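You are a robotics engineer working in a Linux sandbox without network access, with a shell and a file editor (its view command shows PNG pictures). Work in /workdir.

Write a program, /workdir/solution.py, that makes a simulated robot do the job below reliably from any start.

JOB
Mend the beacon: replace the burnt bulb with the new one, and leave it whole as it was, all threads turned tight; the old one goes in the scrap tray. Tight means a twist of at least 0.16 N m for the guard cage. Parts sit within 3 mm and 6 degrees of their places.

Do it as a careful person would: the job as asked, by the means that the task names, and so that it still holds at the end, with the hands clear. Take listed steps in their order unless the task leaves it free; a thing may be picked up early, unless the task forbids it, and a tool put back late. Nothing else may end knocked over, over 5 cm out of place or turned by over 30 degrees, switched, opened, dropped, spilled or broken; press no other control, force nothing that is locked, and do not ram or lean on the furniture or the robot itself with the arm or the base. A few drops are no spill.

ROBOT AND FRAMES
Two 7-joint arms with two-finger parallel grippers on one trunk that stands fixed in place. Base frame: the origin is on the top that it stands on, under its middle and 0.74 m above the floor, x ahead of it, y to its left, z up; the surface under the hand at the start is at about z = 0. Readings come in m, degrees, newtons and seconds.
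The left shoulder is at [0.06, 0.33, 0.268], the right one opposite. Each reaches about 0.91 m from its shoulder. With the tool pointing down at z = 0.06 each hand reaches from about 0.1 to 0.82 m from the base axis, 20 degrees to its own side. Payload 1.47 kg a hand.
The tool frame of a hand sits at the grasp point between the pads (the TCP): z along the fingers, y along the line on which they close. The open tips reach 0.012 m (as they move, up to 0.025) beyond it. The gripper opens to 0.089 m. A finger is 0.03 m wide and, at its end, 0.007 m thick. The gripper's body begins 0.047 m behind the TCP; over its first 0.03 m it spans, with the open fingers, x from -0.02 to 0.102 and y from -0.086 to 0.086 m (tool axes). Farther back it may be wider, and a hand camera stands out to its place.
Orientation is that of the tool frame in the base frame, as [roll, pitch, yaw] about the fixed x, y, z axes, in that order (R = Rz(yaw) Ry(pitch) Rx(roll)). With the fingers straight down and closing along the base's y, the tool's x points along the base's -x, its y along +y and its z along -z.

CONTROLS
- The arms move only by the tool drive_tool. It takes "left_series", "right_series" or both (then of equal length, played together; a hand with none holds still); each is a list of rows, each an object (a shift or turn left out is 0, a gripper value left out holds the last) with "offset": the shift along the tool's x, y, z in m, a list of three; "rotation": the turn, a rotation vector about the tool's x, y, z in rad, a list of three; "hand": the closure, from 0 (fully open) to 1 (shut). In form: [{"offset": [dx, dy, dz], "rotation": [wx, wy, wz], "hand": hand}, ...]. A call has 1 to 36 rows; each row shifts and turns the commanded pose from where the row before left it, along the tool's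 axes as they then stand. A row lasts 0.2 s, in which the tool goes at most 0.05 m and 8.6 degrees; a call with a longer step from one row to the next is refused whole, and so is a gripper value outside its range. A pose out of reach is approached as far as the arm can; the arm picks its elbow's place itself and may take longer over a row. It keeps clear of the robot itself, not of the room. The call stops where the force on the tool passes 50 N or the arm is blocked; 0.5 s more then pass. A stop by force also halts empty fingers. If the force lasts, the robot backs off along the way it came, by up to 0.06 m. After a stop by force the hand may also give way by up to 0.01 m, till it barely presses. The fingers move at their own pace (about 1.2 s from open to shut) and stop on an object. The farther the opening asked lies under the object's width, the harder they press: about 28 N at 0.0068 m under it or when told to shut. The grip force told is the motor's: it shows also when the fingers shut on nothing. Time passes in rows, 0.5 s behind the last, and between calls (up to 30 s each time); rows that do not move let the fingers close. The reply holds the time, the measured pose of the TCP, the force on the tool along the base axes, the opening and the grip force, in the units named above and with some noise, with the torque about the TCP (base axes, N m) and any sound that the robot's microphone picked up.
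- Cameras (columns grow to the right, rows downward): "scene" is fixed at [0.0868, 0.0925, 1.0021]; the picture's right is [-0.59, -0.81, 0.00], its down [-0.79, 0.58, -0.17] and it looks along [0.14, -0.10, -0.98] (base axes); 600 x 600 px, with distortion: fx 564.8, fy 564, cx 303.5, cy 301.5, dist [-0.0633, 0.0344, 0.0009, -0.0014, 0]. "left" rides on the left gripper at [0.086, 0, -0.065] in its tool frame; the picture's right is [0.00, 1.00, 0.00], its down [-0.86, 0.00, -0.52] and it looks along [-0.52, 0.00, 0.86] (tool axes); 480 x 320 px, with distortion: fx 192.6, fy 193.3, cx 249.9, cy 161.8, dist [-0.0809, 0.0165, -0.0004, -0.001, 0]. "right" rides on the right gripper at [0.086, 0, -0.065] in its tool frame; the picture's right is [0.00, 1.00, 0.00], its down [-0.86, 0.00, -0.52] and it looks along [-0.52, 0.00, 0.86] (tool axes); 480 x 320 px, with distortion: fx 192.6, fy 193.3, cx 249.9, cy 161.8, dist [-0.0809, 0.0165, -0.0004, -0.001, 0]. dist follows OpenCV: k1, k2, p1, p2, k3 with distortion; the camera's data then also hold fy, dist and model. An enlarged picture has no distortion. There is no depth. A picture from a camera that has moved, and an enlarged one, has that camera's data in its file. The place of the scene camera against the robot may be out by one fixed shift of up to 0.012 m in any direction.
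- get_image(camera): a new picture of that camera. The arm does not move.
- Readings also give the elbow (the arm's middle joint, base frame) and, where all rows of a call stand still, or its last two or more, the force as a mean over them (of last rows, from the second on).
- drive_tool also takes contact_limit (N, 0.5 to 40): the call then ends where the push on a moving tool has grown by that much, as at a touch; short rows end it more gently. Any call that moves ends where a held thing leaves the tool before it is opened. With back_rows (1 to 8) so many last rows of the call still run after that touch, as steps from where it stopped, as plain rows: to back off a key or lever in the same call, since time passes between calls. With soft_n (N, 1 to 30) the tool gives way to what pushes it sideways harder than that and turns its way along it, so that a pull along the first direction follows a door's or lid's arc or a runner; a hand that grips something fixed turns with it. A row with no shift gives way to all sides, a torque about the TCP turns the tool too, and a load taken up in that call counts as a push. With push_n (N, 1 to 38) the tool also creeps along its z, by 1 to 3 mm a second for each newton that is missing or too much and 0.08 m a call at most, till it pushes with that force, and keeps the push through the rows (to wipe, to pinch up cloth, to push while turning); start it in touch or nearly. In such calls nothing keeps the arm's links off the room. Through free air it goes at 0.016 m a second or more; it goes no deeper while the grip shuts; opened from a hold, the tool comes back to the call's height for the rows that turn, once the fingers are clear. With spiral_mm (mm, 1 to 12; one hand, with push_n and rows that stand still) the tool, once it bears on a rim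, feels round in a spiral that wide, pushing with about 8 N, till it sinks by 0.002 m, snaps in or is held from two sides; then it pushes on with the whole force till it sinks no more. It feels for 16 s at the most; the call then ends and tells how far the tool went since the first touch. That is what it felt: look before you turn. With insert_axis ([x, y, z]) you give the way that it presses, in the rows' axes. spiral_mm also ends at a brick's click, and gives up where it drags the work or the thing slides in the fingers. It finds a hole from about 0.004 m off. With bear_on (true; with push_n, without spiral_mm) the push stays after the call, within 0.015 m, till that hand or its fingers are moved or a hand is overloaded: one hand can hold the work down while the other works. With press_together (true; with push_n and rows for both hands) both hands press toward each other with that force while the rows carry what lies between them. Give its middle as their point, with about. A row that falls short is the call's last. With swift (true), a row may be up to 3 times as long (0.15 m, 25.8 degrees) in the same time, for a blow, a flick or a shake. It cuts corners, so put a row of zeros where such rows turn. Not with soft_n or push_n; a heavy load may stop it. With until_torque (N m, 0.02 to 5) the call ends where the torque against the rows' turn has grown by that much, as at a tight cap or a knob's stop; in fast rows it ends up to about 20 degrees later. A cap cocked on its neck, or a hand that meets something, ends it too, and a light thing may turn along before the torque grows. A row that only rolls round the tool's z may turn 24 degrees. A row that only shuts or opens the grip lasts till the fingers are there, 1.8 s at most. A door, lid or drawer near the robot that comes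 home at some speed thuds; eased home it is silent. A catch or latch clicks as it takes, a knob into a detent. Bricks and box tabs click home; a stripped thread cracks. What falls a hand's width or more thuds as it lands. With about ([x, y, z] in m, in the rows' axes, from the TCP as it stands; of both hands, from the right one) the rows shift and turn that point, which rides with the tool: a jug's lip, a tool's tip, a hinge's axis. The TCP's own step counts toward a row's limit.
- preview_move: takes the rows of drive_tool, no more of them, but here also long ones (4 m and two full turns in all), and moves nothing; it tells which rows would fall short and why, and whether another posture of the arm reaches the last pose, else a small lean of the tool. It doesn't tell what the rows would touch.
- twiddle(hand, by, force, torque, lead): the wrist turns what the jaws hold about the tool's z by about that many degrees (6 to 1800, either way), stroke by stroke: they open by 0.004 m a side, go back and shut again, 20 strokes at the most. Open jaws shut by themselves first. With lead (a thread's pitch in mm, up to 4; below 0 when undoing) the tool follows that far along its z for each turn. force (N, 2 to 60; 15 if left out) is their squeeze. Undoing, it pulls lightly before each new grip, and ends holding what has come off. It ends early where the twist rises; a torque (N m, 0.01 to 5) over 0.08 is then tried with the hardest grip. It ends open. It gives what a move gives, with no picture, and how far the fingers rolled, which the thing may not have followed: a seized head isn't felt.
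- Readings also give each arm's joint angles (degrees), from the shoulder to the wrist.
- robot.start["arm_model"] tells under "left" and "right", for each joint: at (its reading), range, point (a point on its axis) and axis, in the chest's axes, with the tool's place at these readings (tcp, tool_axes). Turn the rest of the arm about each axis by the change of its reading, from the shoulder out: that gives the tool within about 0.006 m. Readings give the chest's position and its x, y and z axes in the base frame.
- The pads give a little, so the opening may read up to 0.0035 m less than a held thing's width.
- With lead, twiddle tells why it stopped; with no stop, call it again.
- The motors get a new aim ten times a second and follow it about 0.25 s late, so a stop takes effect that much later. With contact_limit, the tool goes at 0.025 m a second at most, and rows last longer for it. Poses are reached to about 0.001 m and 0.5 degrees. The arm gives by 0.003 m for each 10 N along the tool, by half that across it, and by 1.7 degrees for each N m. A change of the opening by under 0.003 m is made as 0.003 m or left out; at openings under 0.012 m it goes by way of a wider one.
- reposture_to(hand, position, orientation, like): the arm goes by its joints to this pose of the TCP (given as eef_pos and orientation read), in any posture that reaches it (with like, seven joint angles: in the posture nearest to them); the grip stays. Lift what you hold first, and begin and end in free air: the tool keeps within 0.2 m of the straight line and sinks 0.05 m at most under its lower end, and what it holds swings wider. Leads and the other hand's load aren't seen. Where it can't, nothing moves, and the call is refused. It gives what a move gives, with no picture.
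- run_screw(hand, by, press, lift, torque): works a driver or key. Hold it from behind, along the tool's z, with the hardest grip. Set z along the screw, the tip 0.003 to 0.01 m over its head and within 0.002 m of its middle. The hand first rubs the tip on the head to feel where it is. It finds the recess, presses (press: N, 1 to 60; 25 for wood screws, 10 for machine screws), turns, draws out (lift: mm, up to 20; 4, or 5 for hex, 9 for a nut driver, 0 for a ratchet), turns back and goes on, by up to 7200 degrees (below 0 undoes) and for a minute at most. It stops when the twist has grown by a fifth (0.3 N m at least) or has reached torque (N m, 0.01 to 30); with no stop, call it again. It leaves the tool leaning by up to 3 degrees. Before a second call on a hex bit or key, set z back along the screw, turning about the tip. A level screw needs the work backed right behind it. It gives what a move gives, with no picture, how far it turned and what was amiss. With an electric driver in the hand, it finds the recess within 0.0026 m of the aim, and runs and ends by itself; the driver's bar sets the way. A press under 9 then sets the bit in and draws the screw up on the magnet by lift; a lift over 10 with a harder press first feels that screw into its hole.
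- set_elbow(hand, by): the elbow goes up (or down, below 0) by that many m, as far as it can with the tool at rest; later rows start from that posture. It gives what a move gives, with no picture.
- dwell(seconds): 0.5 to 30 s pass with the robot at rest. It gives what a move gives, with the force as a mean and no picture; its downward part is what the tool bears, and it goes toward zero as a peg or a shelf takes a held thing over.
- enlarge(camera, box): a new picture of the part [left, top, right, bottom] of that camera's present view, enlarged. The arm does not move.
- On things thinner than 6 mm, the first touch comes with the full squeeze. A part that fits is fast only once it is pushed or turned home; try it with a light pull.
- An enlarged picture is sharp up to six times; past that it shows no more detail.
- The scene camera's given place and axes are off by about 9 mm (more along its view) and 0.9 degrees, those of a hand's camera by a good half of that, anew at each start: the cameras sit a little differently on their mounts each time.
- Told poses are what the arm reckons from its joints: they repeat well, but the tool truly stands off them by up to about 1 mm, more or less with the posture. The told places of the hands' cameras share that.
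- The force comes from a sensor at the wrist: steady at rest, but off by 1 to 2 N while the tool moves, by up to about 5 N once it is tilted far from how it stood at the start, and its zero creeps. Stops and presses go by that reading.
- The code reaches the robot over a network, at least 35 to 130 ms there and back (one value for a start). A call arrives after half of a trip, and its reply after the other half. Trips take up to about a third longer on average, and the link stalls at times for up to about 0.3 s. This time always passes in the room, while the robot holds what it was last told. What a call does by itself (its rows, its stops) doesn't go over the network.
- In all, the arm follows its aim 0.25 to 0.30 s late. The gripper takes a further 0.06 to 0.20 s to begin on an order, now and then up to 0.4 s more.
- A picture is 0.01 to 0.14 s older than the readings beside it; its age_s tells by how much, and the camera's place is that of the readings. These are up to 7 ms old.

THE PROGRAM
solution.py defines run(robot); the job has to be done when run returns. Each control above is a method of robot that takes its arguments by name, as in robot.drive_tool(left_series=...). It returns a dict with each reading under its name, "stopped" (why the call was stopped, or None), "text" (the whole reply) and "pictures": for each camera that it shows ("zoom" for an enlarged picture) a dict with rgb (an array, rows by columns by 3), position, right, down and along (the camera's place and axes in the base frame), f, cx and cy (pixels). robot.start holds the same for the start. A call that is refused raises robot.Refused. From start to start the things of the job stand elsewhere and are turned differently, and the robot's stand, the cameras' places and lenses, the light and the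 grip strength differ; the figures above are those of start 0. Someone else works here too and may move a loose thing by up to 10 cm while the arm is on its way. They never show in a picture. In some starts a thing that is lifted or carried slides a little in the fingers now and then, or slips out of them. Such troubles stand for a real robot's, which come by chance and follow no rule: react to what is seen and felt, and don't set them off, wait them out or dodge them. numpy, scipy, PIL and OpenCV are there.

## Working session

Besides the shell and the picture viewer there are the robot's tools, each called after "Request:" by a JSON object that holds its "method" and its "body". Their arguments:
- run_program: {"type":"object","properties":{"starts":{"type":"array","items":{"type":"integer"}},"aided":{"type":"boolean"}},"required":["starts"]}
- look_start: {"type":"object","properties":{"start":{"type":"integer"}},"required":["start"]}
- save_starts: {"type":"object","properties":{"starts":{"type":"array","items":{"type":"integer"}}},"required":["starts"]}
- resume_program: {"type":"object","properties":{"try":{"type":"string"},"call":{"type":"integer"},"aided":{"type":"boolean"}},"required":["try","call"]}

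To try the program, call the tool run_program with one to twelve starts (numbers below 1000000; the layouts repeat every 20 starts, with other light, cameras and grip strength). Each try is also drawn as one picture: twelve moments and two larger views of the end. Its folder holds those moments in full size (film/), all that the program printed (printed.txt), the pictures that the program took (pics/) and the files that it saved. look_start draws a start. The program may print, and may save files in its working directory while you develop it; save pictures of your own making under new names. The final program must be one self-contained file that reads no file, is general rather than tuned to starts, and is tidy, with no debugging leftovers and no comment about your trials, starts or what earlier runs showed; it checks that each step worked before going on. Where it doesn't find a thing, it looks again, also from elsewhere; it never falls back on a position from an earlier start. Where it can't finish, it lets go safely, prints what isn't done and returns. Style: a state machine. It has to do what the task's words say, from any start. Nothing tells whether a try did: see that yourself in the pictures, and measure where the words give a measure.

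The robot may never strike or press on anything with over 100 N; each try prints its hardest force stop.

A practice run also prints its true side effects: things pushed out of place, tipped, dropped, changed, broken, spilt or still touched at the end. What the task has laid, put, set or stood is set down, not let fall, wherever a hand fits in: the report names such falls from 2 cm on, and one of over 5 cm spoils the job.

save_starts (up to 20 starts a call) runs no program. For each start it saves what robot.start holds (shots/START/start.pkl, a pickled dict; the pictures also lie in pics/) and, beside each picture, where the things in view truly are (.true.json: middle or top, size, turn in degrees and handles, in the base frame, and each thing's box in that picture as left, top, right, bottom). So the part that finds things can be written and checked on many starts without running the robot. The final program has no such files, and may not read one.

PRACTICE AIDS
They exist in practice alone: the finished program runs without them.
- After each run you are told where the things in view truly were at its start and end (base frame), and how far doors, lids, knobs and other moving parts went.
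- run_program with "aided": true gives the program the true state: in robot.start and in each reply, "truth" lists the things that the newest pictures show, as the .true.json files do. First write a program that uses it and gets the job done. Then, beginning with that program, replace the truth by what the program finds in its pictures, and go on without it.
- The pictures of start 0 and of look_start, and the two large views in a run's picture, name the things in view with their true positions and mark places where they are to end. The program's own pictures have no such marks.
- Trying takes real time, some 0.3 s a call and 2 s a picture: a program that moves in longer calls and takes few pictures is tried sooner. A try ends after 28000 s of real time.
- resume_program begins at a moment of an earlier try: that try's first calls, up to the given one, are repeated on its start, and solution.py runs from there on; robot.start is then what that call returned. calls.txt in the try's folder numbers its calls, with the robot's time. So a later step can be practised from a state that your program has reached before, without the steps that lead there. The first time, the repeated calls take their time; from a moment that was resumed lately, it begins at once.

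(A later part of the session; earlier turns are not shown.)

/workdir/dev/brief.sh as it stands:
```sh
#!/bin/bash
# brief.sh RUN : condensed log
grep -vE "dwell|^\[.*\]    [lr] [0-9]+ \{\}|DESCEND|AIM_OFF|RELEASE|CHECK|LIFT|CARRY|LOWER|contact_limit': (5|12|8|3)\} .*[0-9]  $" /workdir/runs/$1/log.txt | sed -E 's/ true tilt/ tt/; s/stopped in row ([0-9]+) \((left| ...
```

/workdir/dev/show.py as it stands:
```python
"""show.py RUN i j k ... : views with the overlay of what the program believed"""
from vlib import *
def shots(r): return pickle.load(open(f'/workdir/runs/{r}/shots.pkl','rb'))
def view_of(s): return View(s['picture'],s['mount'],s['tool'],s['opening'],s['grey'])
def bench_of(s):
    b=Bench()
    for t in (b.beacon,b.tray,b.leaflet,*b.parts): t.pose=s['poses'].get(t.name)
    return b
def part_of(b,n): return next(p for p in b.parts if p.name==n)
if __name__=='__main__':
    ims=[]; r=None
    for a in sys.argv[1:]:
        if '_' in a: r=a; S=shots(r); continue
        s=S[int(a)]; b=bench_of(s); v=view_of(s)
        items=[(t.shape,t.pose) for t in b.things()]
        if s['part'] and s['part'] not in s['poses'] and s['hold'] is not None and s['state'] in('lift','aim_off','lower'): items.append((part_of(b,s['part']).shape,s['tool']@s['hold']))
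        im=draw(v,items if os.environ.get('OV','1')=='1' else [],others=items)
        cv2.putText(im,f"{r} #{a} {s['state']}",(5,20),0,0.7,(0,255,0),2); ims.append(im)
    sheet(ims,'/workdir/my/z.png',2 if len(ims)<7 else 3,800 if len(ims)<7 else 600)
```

```bash
cd /workdir && python3 dev/odd.py 046 1500
```

```text
046_start130 t=623.2 moves 14 upsets 2 handovers 2 twist 0.29000000000000004 trouble None cpu 56
    90:DROP dome (435.5; 94:UPSET dome TABLE  the part has left the fingers; 96:SEARCH dome TABLE; 140:CHANGE_ARM burnt bulb; 174:DROP burnt bulb; 178:UPSET burnt bulb  the part has left the fingers; 180:SEARCH burnt bulb; 184:confirm#37 burnt bulb 0.36 err16.3; 185:confirm#38 burnt bulb 0.23 err0.0; 186:confirm#39 burnt bulb 0.35 err11.9; 187:confirm#40 burnt bulb 0.6 err3.0; 188:confirm#41 burnt bulb 0.22 err0.0; 189:confirm#42 burnt bulb 0.16 err91.2; 207:WITHDRAW burnt bulb; 209:SEARCH burnt bulb; 277:CHANGE_ARM dome SOCKET
046_start131 t=717.2 moves 13 upsets 3 handovers 0 twist 0.29 trouble None cpu 110
    95:slid dome 5mm sw1; 143:DROP burnt bulb; 147:UPSET burnt bulb  the part has left the fingers; 149:SEARCH burnt bulb; 154:confirm#31 burnt bulb 0.61 err13.8; 155:confirm#32 burnt bulb 0.54 err0.9; 156:confirm#33 burnt bulb 0.32 err0.0; 177:DROP burnt bulb; 181:UPSET burnt bulb  the part has left the fingers; 183:SEARCH burnt bulb; 187:confirm#40 burnt bulb 0.33 err31.1; 188:confirm#41 burnt bulb 0.32 err20.1; 189:confirm#42 burnt bulb 0.11 err13.3; 190:confirm#43 burnt bulb 0.23 err11.3; 191:confirm#44 burnt bulb 0.18 err16.9; 192:confirm#45 burnt bulb 0.22 err23.7; 198:pinpoint#47 burnt bulb 0.39 err9.5; 215:between_jaws#52 #52 0.1s burnt bulb 0.55 err1.2; 218:slid burnt bulb -24mm sw90; 236:between_jaws#58 #58 0.1s new bulb 0.08 err76.3; 236:WITHDRAW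 new bulb; 237:SEARCH new bulb; 241:confirm#60 new bulb 0.0 err77.6; 244:confirm#63 new bulb 0.15 err231.1; 314:UPSET cage  the part has left the fingers; 316:SEARCH cage; 320:confirm#82 cage 0.44 err0.7; 321:confirm#83 cage 0.16 err151.0; 322:confirm#84 cage 0.18 err151.8; 323:confirm#85 cage 0.35 err0.6; 324:confirm#86 cage 0.4 err157.2; 325:confirm#87 cage 0.43 err157.3
046_start132 t=605.2 moves 11 upsets 2 handovers 0 twist 0.3 trouble None cpu 98
    74:UPSET cage  the part has left the fingers; 76:SEARCH cage; 80:confirm#17 cage 0.31 err17.9; 81:confirm#18 cage 0.37 err249.6; 82:confirm#19 cage 0.31 err22.4; 83:confirm#20 cage 0.49 err3.9; 84:confirm#21 cage 0.26 err29.7; 85:confirm#22 cage 0.21 err218.1; 98:pinpoint#26 cage 0.26 err221.7; 110:DROP dome (229.5; 114:UPSET dome TABLE  the part has left the fingers; 116:SEARCH dome TABLE; 121:confirm#31 dome 0.27 err106.6; 122:confirm#32 dome 0.33 err98.0; 236:confirm#59 cage 0.52 err1.1; 240:between_jaws#60 cage 0.52 err1.0; 243:in_hand#61 cage 0.55 err1.1; 243:slid cage -31mm sw56; 246:slid cage -23mm sw51; 246:RETRY_CARRY cage
046_start133 t=715.8 moves 13 upsets 2 handovers 1 twist 0.30000000000000004 trouble None cpu 104
    72:DROP cage; 76:UPSET cage  the part has left the fingers; 78:SEARCH cage; 82:confirm#17 cage 0.4 err233.3; 83:confirm#18 cage 0.24 err31.2; 84:confirm#19 cage 0.31 err18.1; 85:confirm#20 cage 0.32 err22.6; 86:confirm#21 cage 0.32 err27.2; 87:confirm#22 cage 0.27 err143.7; 93:pinpoint#24 cage 0.25 err229.3; 154:CHANGE_ARM burnt bulb; 228:DROP collar; 232:UPSET collar  the part has left the fingers; 234:SEARCH collar; 238:confirm#54 collar 0.72 err2.5; 251:between_jaws#58 collar 0.0 err65.1; 251:WITHDRAW collar; 252:SEARCH collar; 257:confirm#60 collar 0.0 err65.2; 307:confirm#74 cage 0.56 err2.4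; 311:between_jaws#75 cage 0.53 err2.5; 314:slid cage -42mm sw60
046_start134 t=930.2 moves 16 upsets 3 handovers 0 twist 0.29 trouble None cpu 234
    72:DROP cage; 76:UPSET cage  the part has left the fingers; 78:SEARCH cage; 82:confirm#17 cage 0.28 err407.0; 83:confirm#18 cage 0.21 err422.8; 84:confirm#19 cage 0.23 err419.3; 85:confirm#20 cage 0.19 err372.4; 86:confirm#21 cage 0.29 err470.4; 87:confirm#22 cage 0.33 err321.5; 93:pinpoint#24 cage 0.25 err339.9; 97:confirm#26 cage 0.28 err403.3; 98:confirm#27 cage 0.21 err663.4; 99:confirm#28 cage 0.18 err271.6; 100:confirm#29 cage 0.48 err358.7; 101:confirm#30 cage 0.34 err673.8; 102:confirm#31 cage 0.29 err44.2; 108:pinpoint#33 cage 0.29 err385.3; 136:confirm#35 cage 0.34 err20.9; 137:confirm#36 cage 0.2 err300.4; 138:confirm#37 cage 0.22 err412.4; 139:confirm#38 cage 0.54 err3.0; 140:confirm#39 cage 0.3 err28.5; 141:confirm#40 cage 0.36 err306.7; 153:pinpoint#44 cage 0.22 err326.3; 165:DROP dome (308.5; 169:UPSET dome TABLE  the part has left the fingers; 171:SEARCH dome TABLE; 175:confirm#48 dome 0.37 err13.4; 216:in_hand#57 burnt bulb 0.71 err3.1; 219:in_hand#58 burnt bulb 0.65 err2.3; 231:confirm#61 new bulb 0.0 err99.9; 231:SEARCH new bulb; 235:confirm#63 new bulb 0.0 err99.9; 236:confirm#64 new bulb 0.53 err1.8; 237:confirm#65 new bulb 0.16 err264.9; 238:confirm#66 new bulb 0.16 err246.0; 291:SEARCH dome SOCKET; 295:confirm#80 dome 0.36 err4.7; 296:confirm#81 dome 0.31 err14.5; 297:confirm#82 dome 0.26 err17.1; 298:confirm#83 dome 0.23 err12.6; 300:confirm#85 dome 0.27 err23.1; 301:confirm#86 dome 0.14 err26.6; 318:slid dome -19mm sw75; 332:confirm#94 dome 0.73 err2.
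046_start135 t=684.9 moves 11 upsets 2 handovers 0 twist 0.29 trouble None cpu 114
    72:DROP cage; 76:UPSET cage  the part has left the fingers; 78:SEARCH cage; 82:confirm#17 cage 0.26 err335.7; 83:confirm#18 cage 0.2 err339.0; 84:confirm#19 cage 0.23 err349.1; 85:confirm#20 cage 0.31 err83.4; 86:confirm#21 cage 0.18 err257.2; 87:confirm#22 cage 0.18 err340.5; 93:pinpoint#24 cage 0.13 err68.1; 97:confirm#26 cage 0.22 err20.4; 98:confirm#27 cage 0.22 err326.8; 99:confirm#28 cage 0.25 err22.8; 100:confirm#29 cage 0.52 err3.5; 101:confirm#30 cage 0.52 err3.5; 102:confirm#31 cage 0.51 err3.6; 110:pinpoint#33 cage 0.55 err1.8; 124:DROP dome (341.4; 128:UPSET dome TABLE  the part has left the fingers; 130:SEARCH dome TABLE; 265:confirm#69 cage 0.53 err1.6; 269:between_jaws#70 cage 0.54 err1.9; 272:in_hand#71 cage 0.55 err1.8; 272:slid cage -40mm sw60; 275:slid cage -42mm sw60
046_start136 t=1405.2 moves 33 upsets 2 handovers 0 twist None trouble the burnt bulb could not be placed cpu 187
    100:DROP dome (288.2; 104:UPSET dome TABLE  the part has left the fingers; 106:SEARCH dome TABLE; 113:confirm#24 dome 0.35 err7.6; 114:confirm#25 dome 0.24 err75.9; 115:confirm#26 dome 0.18 err91.5; 116:confirm#27 dome 0.82 err5.1; 117:confirm#28 dome 0.33 err22.6; 118:confirm#29 dome 0.39 err73.2; 173:between_jaws#41 #41 0.1s burnt bulb 0.69 err2.5; 243:DROP burnt bulb; 247:UPSET burnt bulb  the part has left the fingers; 249:SEARCH burnt bulb; 253:confirm#59 burnt bulb 0.26 err0.0; 254:confirm#60 burnt bulb 0.23 err0.0; 255:confirm#61 burnt bulb 0.18 err83.6; 256:confirm#62 burnt bulb 0.29 err0.0; 257:confirm#63 burnt bulb 0.26 err0.0; 258:confirm#64 burnt bulb 0.3 err0.0; 264:pinpoint#66 burnt bulb 0.24 err0.0; 281:between_jaws#73 #73 0.1s burnt bulb 0.74 err2.4; 323:between_jaws#83 #83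 0.1s burnt bulb 0.72 err3.0; 367:between_jaws#93 #93 0.1s burnt bulb 0.71 err2.8; 430:between_jaws#108 #108 0.1s burnt bulb 0.71 err2.5; 451:between_jaws#113 #113 0.1s burnt bulb 0.71 err2.7; 640:between_jaws#158 #158 0.1s burnt bulb 0.74 err2.4; 661:between_jaws#163 #163 0.1s burnt bulb 0.73 err2.4; 682:between_jaws#168 #168 0.1s burnt bulb 0.73 err2.4; 724:between_jaws#178 #178 0.1s burnt bulb 0.73 err2.4; 745:between_jaws#183 #183 0.1s burnt bulb 0.74 err2.7; 780:GIVE_UP burnt bulb  the burnt bulb could not be placed
046_start137 t=1824.3 moves 27 upsets 2 handovers 0 twist 0.29 trouble None cpu 794
    74:DROP cage; 78:UPSET cage  the part has left the fingers; 80:SEARCH cage; 84:confirm#17 cage 0.32 err20.6; 85:confirm#18 cage 0.28 err207.3; 86:confirm#19 cage 0.28 err29.0; 87:confirm#20 cage 0.61 err3.5; 88:confirm#21 cage 0.34 err178.3; 89:confirm#22 cage 0.34 err33.9; 101:pinpoint#26 cage 0.23 err178.3; 113:DROP dome (407.3; 117:UPSET dome TABLE  the part has left the fingers; 119:SEARCH dome TABLE; 123:confirm#30 dome 0.31 err17.5; 124:confirm#31 dome 0.27 err15.9; 125:confirm#32 dome 0.25 err15.8; 126:confirm#33 dome 0.54 err1.8; 127:confirm#34 dome 0.3 err21.5; 128:confirm#35 dome 0.35 err17.4; 176:confirm#46 burnt bulb 0.77 err3.5; 228:slid dome -44mm sw90; 242:confirm#62 dome 0.48 err1.8; 242:SEARCH dome SOCKET; 246:confirm#64 dome 0.51 err2.0; 263:slid dome -19mm sw60; 303:SEARCH cage; 307:confirm#78 cage 0.23 err26.4; 308:confirm#79 cage 0.21 err18.8; 309:confirm#80 cage 0.2 err20.0; 310:confirm#81 cage 0.23 err18.9; 311:confirm#82 cage 0.55 err4.0; 312:confirm#83 cage 0.56 err4.1; 313:confirm#84 cage 0.18 err70.1; 326:SEARCH cage; 330:confirm#88 cage 0.33 err16.2; 331:confirm#89 cage 0.2 err19.5; 332:confirm#90 cage 0.22 err153.6; 333:confirm#91 cage 0.2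 err17.9; 334:confirm#92 cage 0.56 err4.1; 335:confirm#93 cage 0.57 err5.6; 336:confirm#94 cage 0.29 err6.0; 349:SEARCH cage; 353:confirm#98 cage 0.16 err44.7; 354:confirm#99 cage 0.21 err19.2; 355:confirm#100 cage 0.17 err18.9; 356:confirm#101 cage 0.17 err161.1; 357:confirm#102 cage 0.56 err4.0; 358:confirm#103
046_start138 t=874.6 moves 17 upsets 3 handovers 0 twist 0.3 trouble None cpu 118
    133:in_hand#27 burnt bulb 0.48 err2.0; 136:in_hand#28 burnt bulb 0.48 err1.4; 163:spiral; 182:DROP collar; 186:UPSET collar  the part has left the fingers; 188:SEARCH collar; 192:confirm#40 collar 0.45 err6.0; 193:confirm#41 collar 0.51 err6.4; 205:SEARCH collar; 209:confirm#45 collar 0.45 err6.3; 230:DROP collar; 234:UPSET collar  the part has left the fingers; 236:SEARCH collar; 240:confirm#53 collar 0.28 err9.4; 241:confirm#54 collar 0.2 err8.3; 242:confirm#55 collar 0.35 err9.2; 258:between_jaws#62 collar 0.96 err2.3; 261:slid collar -9mm sw60; 305:UPSET dome SOCKET  the part has left the fingers; 307:SEARCH dome SOCKET; 311:confirm#75 dome 0.4 err12.8; 312:confirm#76 dome 0.38 err134.7; 313:confirm#77 dome 0.41 err134.4; 316:confirm#80 dome 0.74 err148.6; 322:pinpoint#82 dome 0.46 err146.8; 338:slid dome -16mm sw75; 341:slid dome -15mm sw75; 349:confirm#89 dome 0.65 err3.2; 352:confirm#90 dome 0.71 err4.2; 356:between_jaws#91 dome 0.79 err3.6; 359:in_hand#92 dome 0.74 err2.5; 359:slid dome -10mm sw45; 374:slid dome -11mm sw45; 382:confirm#94 dome 0.69 err3.2; 405:confirm#100 cage 0.1 err48.6; 405:SEARCH cage; 409:confirm#102 cage 0.19 err22.9; 411:confirm#104 cage 0.15 err100.5
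046_start139 t=946.0 moves 20 upsets 2 handovers 0 twist 0.29000000000000004 trouble None cpu 92
    163:spiral; 201:DROP dome (482.1; 205:UPSET dome SOCKET  the part has left the fingers; 207:SEARCH dome SOCKET; 211:confirm#45 dome 0.23 err149.2; 212:confirm#46 dome 0.25 err13.4; 213:confirm#47 dome 0.24 err37.2; 215:confirm#49 dome 0.33 err160.8; 216:confirm#50 dome 0.21 err141.3; 232:slid dome -19mm sw60; 235:DROP dome (477.7; 239:UPSET dome TABLE  the part has left the fingers; 241:SEARCH dome TABLE; 245:confirm#57 dome 0.62 err14.8; 246:confirm#58 dome 0.64 err14.7; 247:confirm#59 dome 0.21 err81.4; 253:pinpoint#61 dome 0.79 err14.2; 256:confirm#62 dome 0.68 err13.9; 260:between_jaws#63 dome 0.52 err13.8; 263:in_hand#64 dome 0.7 err6.3; 263:slid dome 6mm sw2; 266:in_hand#65 dome 0.62 err16.3; 266:slid dome 22mm sw28; 266:RETRY_CARRY dome SOCKET; 269:in_hand#66 dome 0.59 err15.7; 282:BACK_OUT dome TABLE; 283:RETRY_CARRY dome TABLE; 286:in_hand#67 dome 0.58 err15.9; 298:BACK_OUT dome TABLE; 299:RETRY_CARRY dome TABLE; 302:in_hand#68 dome 0.59 err11.0; 302:slid dome 16mm sw28; 314:BACK_OUT dome TABLE; 315:RETRY_CARRY dome TABLE; 318:in_hand#69 dome 0.57 err10.0; 331:BACK_OUT dome TABLE; 332:RETRY_CARRY dome TABLE; 335:in_hand#70 dome 0.56 err8.7; 335:slid dome 12mm sw27; 343:confirm#71 dome 0.54 err11.1; 346:confirm#72 dome 0.4 err9.3; 346:SEARCH dome SOCKET; 350:confirm#74 dome 0.71 err11.1; 366:slid dome -42mm sw120; 377:confirm#81 dome 0.65 err2.9; 387:slid dome -20mm sw60; 416:spiral; 437:spiral
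046_start140 t=670.5 moves 11 upsets 2 handovers 0 twist 0.29 trouble None cpu 107
    73:DROP cage; 77:UPSET cage  the part has left the fingers; 79:SEARCH cage; 83:confirm#17 cage 0.43 err1.3; 84:confirm#18 cage 0.19 err142.8; 85:confirm#19 cage 0.19 err119.8; 86:confirm#20 cage 0.33 err1.1; 87:confirm#21 cage 0.44 err137.5; 88:confirm#22 cage 0.35 err142.6; 94:pinpoint#24 cage 0.27 err166.8; 217:DROP dome (328.2; 221:UPSET dome SOCKET  the part has left the fingers; 223:SEARCH dome SOCKET; 227:confirm#54 dome 0.16 err140.8; 231:confirm#56 dome 0.2 err32.0; 232:confirm#57 dome 0.18 err19.0; 233:confirm#58 dome 0.18 err32.3; 235:confirm#60 dome 0.34 err187.5; 236:confirm#61 dome 0.34 err188.9; 248:pinpoint#65 dome 0.42 err206.5; 254:pinpoint#67 dome 0.46 err206.1; 257:confirm#68 dome 0.74 err3.7; 261:between_jaws#69 dome 0.69 err3.7; 264:in_hand#70 dome 0.7 err3.3; 264:slid dome -8mm sw45; 267:in_hand#71 dome 0.75 err3.8; 275:confirm#72 dome 0.77 err3.0
046_start141 t=762.2 moves 14 upsets 2 handovers 0 twist 0.29 trouble None cpu 95
    96:DROP dome (356.7; 100:UPSET dome TABLE  the part has left the fingers; 102:SEARCH dome TABLE; 106:confirm#21 dome 0.46 err16.1; 107:confirm#22 dome 0.48 err16.1; 108:confirm#23 dome 0.5 err16.1; 215:DROP cage; 219:UPSET cage  the part has left the fingers; 221:SEARCH cage; 225:confirm#49 cage 0.3 err21.4; 226:confirm#50 cage 0.3 err23.3; 227:confirm#51 cage 0.16 err254.3; 228:confirm#52 cage 0.51 err4.9; 229:confirm#53 cage 0.24 err27.0; 230:confirm#54 cage 0.27 err263.8; 240:confirm#57 dome 0.79 err2.4; 243:confirm#58 dome 0.72 err2.6; 247:between_jaws#59 dome 0.72 err2.4; 250:slid dome -26mm sw75; 261:confirm#62 dome 0.67 err2.6; 264:confirm#63 dome 0.88 err3.0; 271:slid dome -21mm sw62; 292:slid dome -19mm sw59; 295:in_hand#71 dome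 0.8 err2.6; 329:between_jaws#79 cage 0.51 err0.6; 332:in_hand#80 cage 0.51 err0.2; 332:slid cage -43mm sw60
```

View /workdir/runs/046_start136/film.png

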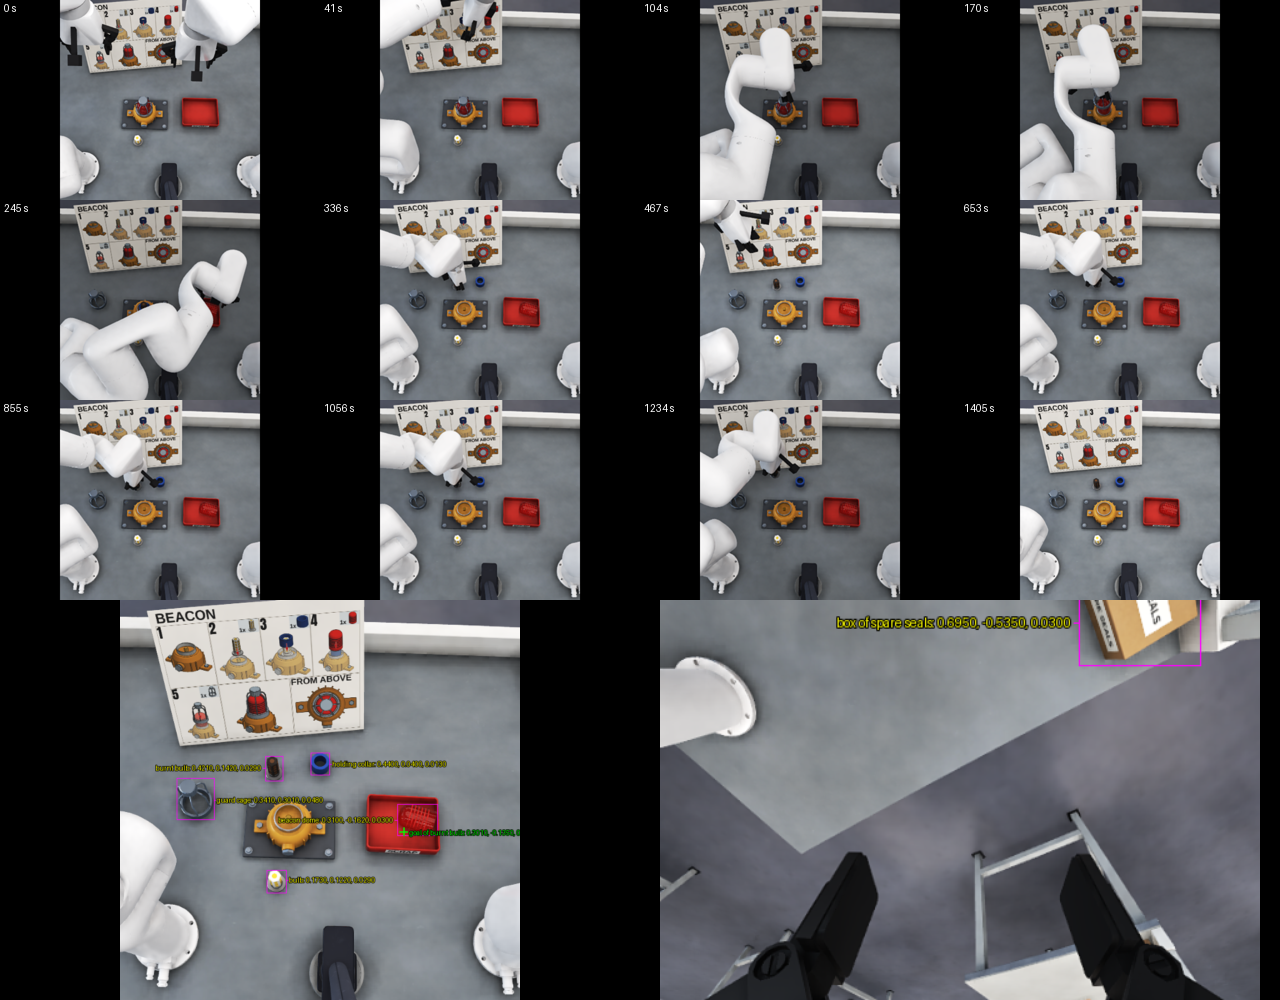

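```bash
cd /workdir && dev/brief.sh 046_start137 190 | awk -F'[][]' '{split($2,a," "); if (a[1]>=295 && a[1]<=375) print}' | cut -c1-190; echo ......; dev/brief.sh 046_start137 190 | grep -E "APPROACH|MAKE_ROOM|SHOVE|WITHDRAW|SEARCH" | cut -c1-60 | tr '\n' ';' | cut -c1-3000; echo; dev/brief.sh 046_start130 190 | awk -F'[][]' '{split($2,a," "); if (a[1]>=190 && a[1]<=232) print}'
```

```text
[300  550.9]    l 15 {'cl': 4} p=(508.0 118.0 64.3) F=[-0.3, 0.2, 0.1] Tz=0.03 w=0.0 j7=138.4 e=0.45  
[301  555.3]    l 29 {'cl': 6} p=(483.3 75.2 66.0) F=[-0.4, 0.7, 1.0] Tz=0.01 w=0.0 j7=143.9 e=0.45 STOP19  
[303  558.7] SEARCH guard cage SOCKET left elbow (70.1 117.1 475.2)
[307  563.2]   confirm #78 0.6s guard cage 0.23 (471.0 29.7 30.0) tilt 96.8 yaw 94 ERR (-2.0 -26.3 -0.0) tt 96 yaw -91.0
[307  563.2]   candidates #78 1.0s guard cage [0] 0.27 (478.0 59.1 48.0) tilt 0.2 yaw 2 ERR (5.0 3.1 18.0) tt 96 yaw -91.0 | 0.21 (477.2 40.7 47.9) tilt 1.8 yaw 2 ERR (4.2 -15.3 17.9) true t
[308  563.2]   confirm #79 0.3s guard cage 0.21 (477.6 58.0 48.1) tilt 1.1 yaw 50 ERR (4.6 2.0 18.1) tt 96 yaw -91.0
[309  563.2]   confirm #80 0.2s guard cage 0.20 (477.9 63.5 47.9) tilt 3.2 yaw 1 ERR (4.9 7.5 17.9) tt 96 yaw -91.0
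[310  563.2]   confirm #81 0.4s guard cage 0.23 (478.7 54.8 48.0) tilt 2.5 yaw 96 ERR (5.7 -1.2 18.0) tt 96 yaw -91.0
[310  563.2]   candidates #81 8.2s guard cage [96, 180] 0.64 (474.3 56.2 34.1) tilt 95.2 yaw 97 ERR (1.3 0.2 4.1) tt 96 yaw -91.0 | 0.63 (474.6 56.2 34.2) tilt 94.7 yaw 96 ERR (1.6 0.2 4.2) 
[311  563.2]   confirm #82 2.0s guard cage 0.55 (474.4 56.0 33.8) tilt 95.3 yaw 101 ERR (1.4 -0.0 3.8) tt 96 yaw -91.0
[312  563.2]   confirm #83 1.4s guard cage 0.56 (474.4 56.0 33.9) tilt 95.3 yaw 101 ERR (1.4 0.0 3.9) tt 96 yaw -91.0
[313  563.2]   confirm #84 0.4s guard cage 0.18 (522.0 105.8 35.1) tilt 96.0 yaw 25 ERR (49.0 49.8 5.1) tt 96 yaw -91.0
[319  587.4]   pinpoint #86 26.5s guard cage 0.59 (473.4 56.1 30.3) tilt 95.5 yaw 98 ERR (0.4 0.1 0.3) tt 96 yaw -91.0
[319  587.4] APPROACH guard cage SOCKET left elbow (116.0 219.9 539.1)
[320  615.7] MAKE_ROOM guard cage SOCKET left elbow (116.0 219.9 539.1)
[320  615.7] SHOVE guard cage SOCKET left elbow (116.0 219.9 539.1)
[324  626.6]    l 15 {'cl': 4} p=(501.6 9.3 64.1) F=[0.2, 0.1, -0.1] Tz=0.01 w=0.0 j7=-126.7 e=0.50  
[325  630.3]    l 25 {'cl': 6} p=(481.6 42.9 65.7) F=[-0.2, -0.4, 0.9] Tz=0.01 w=0.0 j7=-128.3 e=0.52 STOP16  
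[326  632.7] SEARCH guard cage SOCKET left elbow (135.1 228.9 538.0)
[330  635.9]   confirm #88 0.7s guard cage 0.33 (470.4 77.2 30.2) tilt 94.1 yaw 93 ERR (-0.6 16.2 0.2) tt 96 yaw -88.0
[330  635.9]   candidates #88 0.8s guard cage [0] 0.26 (473.3 77.3 48.0) tilt 2.6 yaw 3 ERR (2.3 16.3 18.0) tt 96 yaw -88.0 | 0.24 (328.8 115.7 48.0) tilt 5.8 yaw 44 ERR (-142.2 54.7 18.0) t
[331  635.9]   confirm #89 0.2s guard cage 0.20 (474.7 54.9 48.1) tilt 2.4 yaw 50 ERR (3.7 -6.1 18.1) tt 96 yaw -88.0
[332  635.9]   confirm #90 1.1s guard cage 0.22 (328.4 115.1 48.0) tilt 6.2 yaw 60 ERR (-142.6 54.1 18.0) tt 96 yaw -88.0
[333  635.9]   confirm #91 0.5s guard cage 0.20 (469.9 61.6 47.9) tilt 2.0 yaw 33 ERR (-1.1 0.6 17.9) tt 96 yaw -88.0
[333  635.9]   candidates #91 9.2s guard cage [96, 180] 0.64 (471.4 61.9 34.0) tilt 94.6 yaw 100 ERR (0.4 0.9 4.0) tt 96 yaw -88.0 | 0.45 (471.8 73.0 35.4) tilt 93.5 yaw 119 ERR (0.8 12.0 5.
[334  635.9]   confirm #92 2.5s guard cage 0.56 (471.4 62.4 33.8) tilt 95.2 yaw 104 ERR (0.4 1.4 3.8) tt 96 yaw -88.0
[335  635.9]   confirm #93 2.1s guard cage 0.57 (472.4 62.2 35.3) tilt 93.6 yaw 99 ERR (1.4 1.2 5.3) tt 96 yaw -88.0
[336  635.9]   confirm #94 0.2s guard cage 0.29 (467.8 62.0 35.0) tilt 96.6 yaw -79 ERR (-3.2 1.0 5.0) tt 96 yaw -88.0
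[342  662.8]   pinpoint #96 25.6s guard cage 0.59 (471.1 61.3 30.5) tilt 95.6 yaw 102 ERR (0.1 0.3 0.5) tt 96 yaw -88.0
[342  662.8] APPROACH guard cage SOCKET left elbow (108.0 215.1 538.0)
[343  690.1] MAKE_ROOM guard cage SOCKET left elbow (108.0 215.1 538.0)
[343  690.1] SHOVE guard cage SOCKET left elbow (108.0 215.1 538.0)
[347  703.6]    l 16 {'cl': 4} p=(513.3 135.6 65.4) F=[0.3, 0.0, 0.0] Tz=0.01 w=0.0 j7=135.3 e=0.44  
[348  709.2]    l 35 {'cl': 6} p=(479.3 77.4 66.0) F=[-0.3, 0.3, 0.2] Tz=0.0 w=0.0 j7=143.1 e=0.45 STOP25  
[349  711.7] SEARCH guard cage SOCKET left elbow (64.9 110.0 468.9)
[353  716.2]   confirm #98 1.1s guard cage 0.16 (448.4 19.3 30.5) tilt 95.4 yaw 93 ERR (-20.6 -39.7 0.5) tt 96 yaw -90.0
[353  716.2]   candidates #98 2.3s guard cage [0] 0.31 (474.9 58.9 48.4) tilt 0.3 yaw 2 ERR (5.9 -0.1 18.4) tt 96 yaw -90.0 | 0.25 (449.2 42.7 48.0) tilt 0.8 yaw 48 ERR (-19.8 -16.3 18.0) tr
[354  716.2]   confirm #99 0.4s guard cage 0.21 (474.3 58.9 48.5) tilt 0.5 yaw 3 ERR (5.3 -0.1 18.5) tt 96 yaw -90.0
[355  716.2]   confirm #100 0.8s guard cage 0.17 (474.0 57.9 48.2) tilt 1.5 yaw 51 ERR (5.0 -1.1 18.2) tt 96 yaw -90.0
[356  716.2]   confirm #101 0.8s guard cage 0.17 (327.0 -14.9 48.0) tilt 0.8 yaw 21 ERR (-142.0 -73.9 18.0) tt 96 yaw -90.0
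[356  716.2]   candidates #101 9.1s guard cage [96, 180] 0.69 (469.8 58.5 34.0) tilt 95.9 yaw 100 ERR (0.8 -0.5 4.0) tt 96 yaw -90.0 | 0.40 (467.4 56.4 35.6) tilt 95.1 yaw 104 ERR (-1.6 -2.6
[357  716.2]   confirm #102 2.1s guard cage 0.56 (470.1 58.3 33.8) tilt 95.3 yaw 102 ERR (1.1 -0.7 3.8) tt 96 yaw -90.0
[358  716.2]   confirm #103 1.0s guard cage 0.29 (468.4 56.5 35.5) tilt 93.5 yaw 98 ERR (-0.6 -2.5 5.5) tt 96 yaw -90.0
[359  716.2]   confirm #104 0.4s guard cage 0.19 (526.8 99.1 35.2) tilt 97.0 yaw 120 ERR (57.8 40.1 5.2) tt 96 yaw -90.0
[365  744.4]   pinpoint #106 25.7s guard cage 0.60 (469.4 58.4 30.4) tilt 95.4 yaw 99 ERR (0.4 -0.6 0.4) tt 96 yaw -90.0
[365  744.4] APPROACH guard cage SOCKET left elbow (111.0 222.2 541.0)
[366  771.9] MAKE_ROOM guard cage SOCKET left elbow (111.0 222.2 541.0)
[366  771.9] SHOVE guard cage SOCKET left elbow (111.0 222.2 541.0)
[370  782.5]    l 15 {'cl': 4} p=(506.9 -6.1 65.0) F=[-0.1, 0.1, -0.1] Tz=0.01 w=0.0 j7=-126.4 e=0.49  
[371  787.5]    l 32 {'cl': 6} p=(476.8 44.5 66.5) F=[0.2, -0.8, 1.3] Tz=0.02 w=0.0 j7=-128.5 e=0.52 STOP23  
[372  790.0] SEARCH guard cage SOCKET left elbow (132.9 231.0 539.1)
......
[ 33   53.1] SEARCH new bulb  left elbow (163.0 238.1 531.9);[ 39   57.7] APPROACH guard cage TABLE left elbow (38.8 331.;[ 80  142.3] SEARCH guard cage TABLE left elbow (42.1 154.1 ;[101  197.9] APPROACH dome TABLE left elbow (87.0 341.9 564.;[119  237.1] SEARCH dome TABLE left elbow (58.0 438.9 545.1);[134  254.5] APPROACH holding collar TABLE left elbow (174.1;[155  292.8] APPROACH burnt bulb TRAY left elbow (249.0 291.;[176  329.2] APPROACH new bulb SOCKET left elbow (26.1 126.1;[195  362.1] APPROACH holding collar SOCKET left elbow (-68.;[216  397.4] APPROACH dome SOCKET left elbow (-58.1 264.1 53;[239  441.0] APPROACH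 dome SOCKET left elbow (-20.0 173.9 50;[242  444.4] SEARCH dome SOCKET left elbow (83.9 76.1 421.9);[253  457.2] APPROACH dome SOCKET left elbow (-24.0 253.9 54;[274  497.5] APPROACH dome SOCKET left elbow (37.0 360.9 563;[293  532.3] APPROACH guard cage SOCKET left elbow (-30.0 30;[294  533.9] MAKE_ROOM guard cage SOCKET left elbow (-30.0 3;[294  533.9] SHOVE guard cage SOCKET left elbow (-30.0 301.1;[303  558.7] SEARCH guard cage SOCKET left elbow (70.1 117.1;[319  587.4] APPROACH guard cage SOCKET left elbow (116.0 21;[320  615.7] MAKE_ROOM guard cage SOCKET left elbow (116.0 2;[320  615.7] SHOVE guard cage SOCKET left elbow (116.0 219.9;[326  632.7] SEARCH guard cage SOCKET left elbow (135.1 228.;[342  662.8] APPROACH guard cage SOCKET left elbow (108.0 21;[343  690.1] MAKE_ROOM guard cage SOCKET left elbow (108.0 2;[343  690.1] SHOVE guard cage SOCKET left elbow (108.0 215.1;[349  711.7] SEARCH guard cage SOCKET left elbow (64.9 110.0;[365  744.4] APPROACH guard cage SOCKET left elbow (111.0 22;[366  771.9] MAKE_ROOM guard cage SOCKET left elbow (111.0 2;[366  771.9] SHOVE guard cage SOCKET left elbow (111.0 222.2;[372  790.0] SEARCH guard cage SOCKET left elbow (132.9 231.;[388  816.6] APPROACH guard cage SOCKET left elbow (119.0 23;[389  848.2] MAKE_ROOM guard cage SOCKET left elbow (119.0 2;[389  848.2] SHOVE guard cage SOCKET left elbow (119.0 236.9;[397  869.3] SEARCH guard cage SOCKET left elbow (129.0 238.;[413  897.4] APPROACH guard cage SOCKET left elbow (117.1 24;[414  925.0] MAKE_ROOM guard cage SOCKET left elbow (117.1 2;[414  925.0] SHOVE guard cage SOCKET left elbow (117.1 245.9;[422  947.1] SEARCH guard cage SOCKET left elbow (126.9 243.;[438  985.4] APPROACH guard cage SOCKET left elbow (116.1 24;[439 1017.0] MAKE_ROOM guard cage SOCKET left elbow (117.1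 2;[439 1017.0] SHOVE guard cage SOCKET left elbow (117.1 248.9;[446 1038.4] SEARCH guard cage SOCKET left elbow (128.1 245.;[463 1072.5] APPROACH guard cage SOCKET left elbow (117.9 25;[464 1104.1] MAKE_ROOM guard cage SOCKET left elbow (117.9 2;[464 1104.1] SHOVE guard cage SOCKET left elbow (117.9 252.1;[470 1121.7] SEARCH guard cage SOCKET left elbow (120.1 263.;[486 1151.9] APPROACH guard cage SOCKET left elbow (113.9 24;[487 1183.5] MAKE_ROOM guard cage SOCKET left elbow (113.9 2;[487 1183.5] SHOVE guard cage SOCKET left elbow (113.9 247.8;[493 1201.3

[195  331.2]   pinpoint #44 0.2s burnt bulb 0.67 (368.0 -211.0 19.3) tilt 97.1 yaw -15 ERR (-0.0 0.0 0.3) tt 97 yaw 6.0
[198  336.4]   find_flat #45 0.4s scrap tray 0.94 (349.4 -180.6 0.0) tilt 0.0 yaw 90 ERR (-0.6 -0.6) tt 0 yaw -90.0
[198  336.4] APPROACH burnt bulb TRAY right elbow (79.2 -544.0 473.9)
[202  340.7]   confirm #46 0.2s burnt bulb 0.72 (368.0 -211.0 19.8) tilt 96.8 yaw -15 ERR (0.0 0.0 0.8) tt 97 yaw 6.0
[206  346.4]   between_jaws #47 0.0s burnt bulb 0.69 (368.3 -210.2 20.4) tilt 96.6 yaw -15 ERR (0.3 0.8 1.4) tt 97 yaw 6.0
[207  348.7] WITHDRAW burnt bulb TRAY right elbow (98.0 -413.0 551.2)
[209  352.8] SEARCH burnt bulb TRAY right elbow (37.9 -480.1 524.1)
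[213  357.1]   confirm #49 0.3s burnt bulb 0.72 (371.2 -211.3 20.1) tilt 96.2 yaw -22 ERR (1.2 0.7 1.1) tt 99 yaw 72.0
[219  365.7]   pinpoint #51 0.2s burnt bulb 0.68 (370.7 -211.5 18.9) tilt 98.9 yaw -23 ERR (0.7 0.5 -0.1) tt 99 yaw 72.0
[222  371.3]   find_flat #52 0.7s scrap tray 0.93 (349.6 -180.7 0.0) tilt 0.0 yaw 90 ERR (-0.4 -0.7) tt 0 yaw -90.0
[222  371.3] APPROACH burnt bulb TRAY right elbow (159.9 -520.0 474.0)
[223  371.3] MAKE_ROOM burnt bulb TRAY right elbow (159.9 -520.0 474.0)
[223  371.3] APPROACH burnt bulb TRAY right elbow (159.9 -520.0 474.0)
[224  371.3] MAKE_ROOM burnt bulb TRAY right elbow (159.9 -520.0 474.0)
[224  371.3] APPROACH new bulb SOCKET right elbow (159.9 -520.0 474.0)
[228  378.6]   confirm #53 0.3s new bulb 0.78 (187.8 40.9 29.3) tilt 0.3 yaw 29 ERR (-0.2 -0.1 0.3) tt 0 yaw 149.0
[232  384.2]   between_jaws #54 0.1s new bulb 0.73 (187.5 40.6 29.3) tilt 0.7 yaw 29 ERR (-0.5 -0.4 0.3) tt 0 yaw 149.0
```

```bash
cd /workdir && grep -E "^\[(20[3-9]) " runs/046_start130/log.txt | cut -c1-220; dev/brief.sh 046_start136 190 | awk -F'[][]' '{split($2,a," "); if (a[1]>=118 && a[1]<=190) print}' | grep -v candidates; python3 dev/show.py 046_start130 46 47 49 50
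```

```text
[204  342.5] DESCEND burnt bulb TRAY right elbow (40.0 -480.8 524.1)
[205  346.4]    r 16 {'contact_limit': 5} p=(364.2 -222.1 46.8) F=[0.2, 0.5, -0.1] Tz=0.0 w=0.0436 j7=-37.6 e=0.55  
[206  346.4]   between_jaws #47 0.0s burnt bulb 0.69 (368.3 -210.2 20.4) tilt 96.6 yaw -15 ERR (0.3 0.8 1.4) true tilt 97 yaw 6.0
[207  348.7] WITHDRAW burnt bulb TRAY right elbow (98.0 -413.0 551.2)
[209  352.8] SEARCH burnt bulb TRAY right elbow (37.9 -480.1 524.1)
[118  230.5]   confirm #29 0.1s dome 0.39 (313.0 -89.0 26.0) tilt 90.0 yaw 179 ERR (3.0 73.0 -4.0) tt 90 yaw 163.0
[124  244.9]   pinpoint #31 7.2s dome 0.75 (309.4 -162.1 29.6) tilt 89.8 yaw 73 ERR (-0.6 -0.1 -0.4) tt 90 yaw 163.0
[124  244.9] APPROACH holding collar TABLE left elbow (-8.0 110.2 456.9)
[128  257.3]   confirm #32 0.1s holding collar 0.80 (289.4 99.4 75.5) tilt 0.0 yaw -90 ERR (-0.6 -0.6 0.5) tt 0 yaw -90.0
[134  268.6]   in_hand #33 0.1s holding collar 0.82 hold (-0.2 -0.5 36.7) swing 0.4 | (289.8 99.6 143.0) tilt 0.2 yaw -90 ERR (-0.2 -0.4 -0.0) tt 0 yaw -90.0
[137  272.5]   in_hand #34 0.1s holding collar 0.87 hold (-0.3 -0.6 36.9) swing 0.4 | (441.1 41.0 123.2) tilt 0.5 yaw -100 ERR (0.1 -0.0 -0.8) tt 0 yaw -100.0
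[141  287.3]    l 24 {'cl': 3} p=(440.2 39.7 36.3) F=[0.0, -0.1, 0.0] Tz=0.0 w=0.0403 j7=-26.0 e=0.50 STOP18  
[144  291.1]   confirm #35 0.1s holding collar 0.73 (439.4 39.9 13.0) tilt 0.3 yaw -100 ERR (-0.6 -0.1 -0.0) tt 0 yaw -100.0
[144  291.1] APPROACH burnt bulb TRAY left elbow (197.0 334.2 531.9)
[149  295.7]   confirm #36 0.4s burnt bulb 0.71 (289.6 99.4 87.0) tilt 0.2 yaw -90 ERR (-0.4 -0.6 0.0) tt 0 yaw -90.0
[155  305.2]   in_hand #37 0.3s burnt bulb 0.71 hold (1.4 -0.1 46.0) swing 0.8 | (290.9 98.5 118.0) tilt 1.1 yaw -88 ERR (-0.1 -1.5 1.0) tt 0 yaw -90.0
[158  309.5]   in_hand #38 0.3s burnt bulb 0.64 hold (1.4 -0.1 46.1) swing 0.9 | (420.5 139.9 139.3) tilt 0.6 yaw -89 ERR (0.5 -1.1 0.3) tt 1 yaw -90.0
[162  324.4]    l 24 {'cl': 3} p=(419.8 141.6 46.6) F=[-0.2, 0.0, 0.1] Tz=0.0 w=0.0215 j7=-15.1 e=0.54 STOP17  
[165  328.1]   confirm #39 0.3s burnt bulb 0.78 (420.5 139.6 29.6) tilt 0.1 yaw -30 ERR (0.5 -1.4 0.6) tt 0 yaw -90.0
[165  328.1] APPROACH burnt bulb TRAY left elbow (72.9 275.1 560.0)
[169  330.8]   confirm #40 0.3s burnt bulb 0.78 (420.5 139.7 29.5) tilt 0.2 yaw 29 ERR (0.5 -1.3 0.5) tt 0 yaw -90.0
[173  336.4]   between_jaws #41 0.1s burnt bulb 0.69 (421.2 138.9 29.8) tilt 0.5 yaw 29 ERR (1.2 -2.1 0.8) tt 0 yaw -90.0
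[176  340.4]   in_hand #42 0.3s burnt bulb 0.67 hold (-0.9 -0.4 46.1) swing 1.4 | (421.3 139.2 59.5) tilt 1.3 yaw 30 ERR (0.3 -1.8 0.5) tt 0 yaw -91.0
[179  344.6]   in_hand #43 0.7s burnt bulb 0.62 hold (-1.0 -0.4 46.2) swing 1.4 | (419.9 140.3 139.4) tilt 1.5 yaw 31 ERR (-0.1 -0.7 0.4) tt 0 yaw -90.0
[183  359.9]    l 24 {'cl': 3} p=(421.6 138.8 46.7) F=[0.5, 0.0, 0.2] Tz=0.0 w=0.0215 j7=-53.3 e=0.54 STOP17  
[186  363.9]   confirm #44 0.3s burnt bulb 0.78 (421.2 139.6 29.6) tilt 0.2 yaw 30 ERR (0.2 -0.4 0.6) tt 0 yaw -90.0
[186  363.9] APPROACH burnt bulb TRAY left elbow (72.0 267.1 559.0)
[190  366.5]   confirm #45 0.3s burnt bulb 0.77 (421.0 139.4 29.5) tilt 0.2 yaw 90 ERR (-0.0 -0.6 0.5) tt 0 yaw -90.0
```

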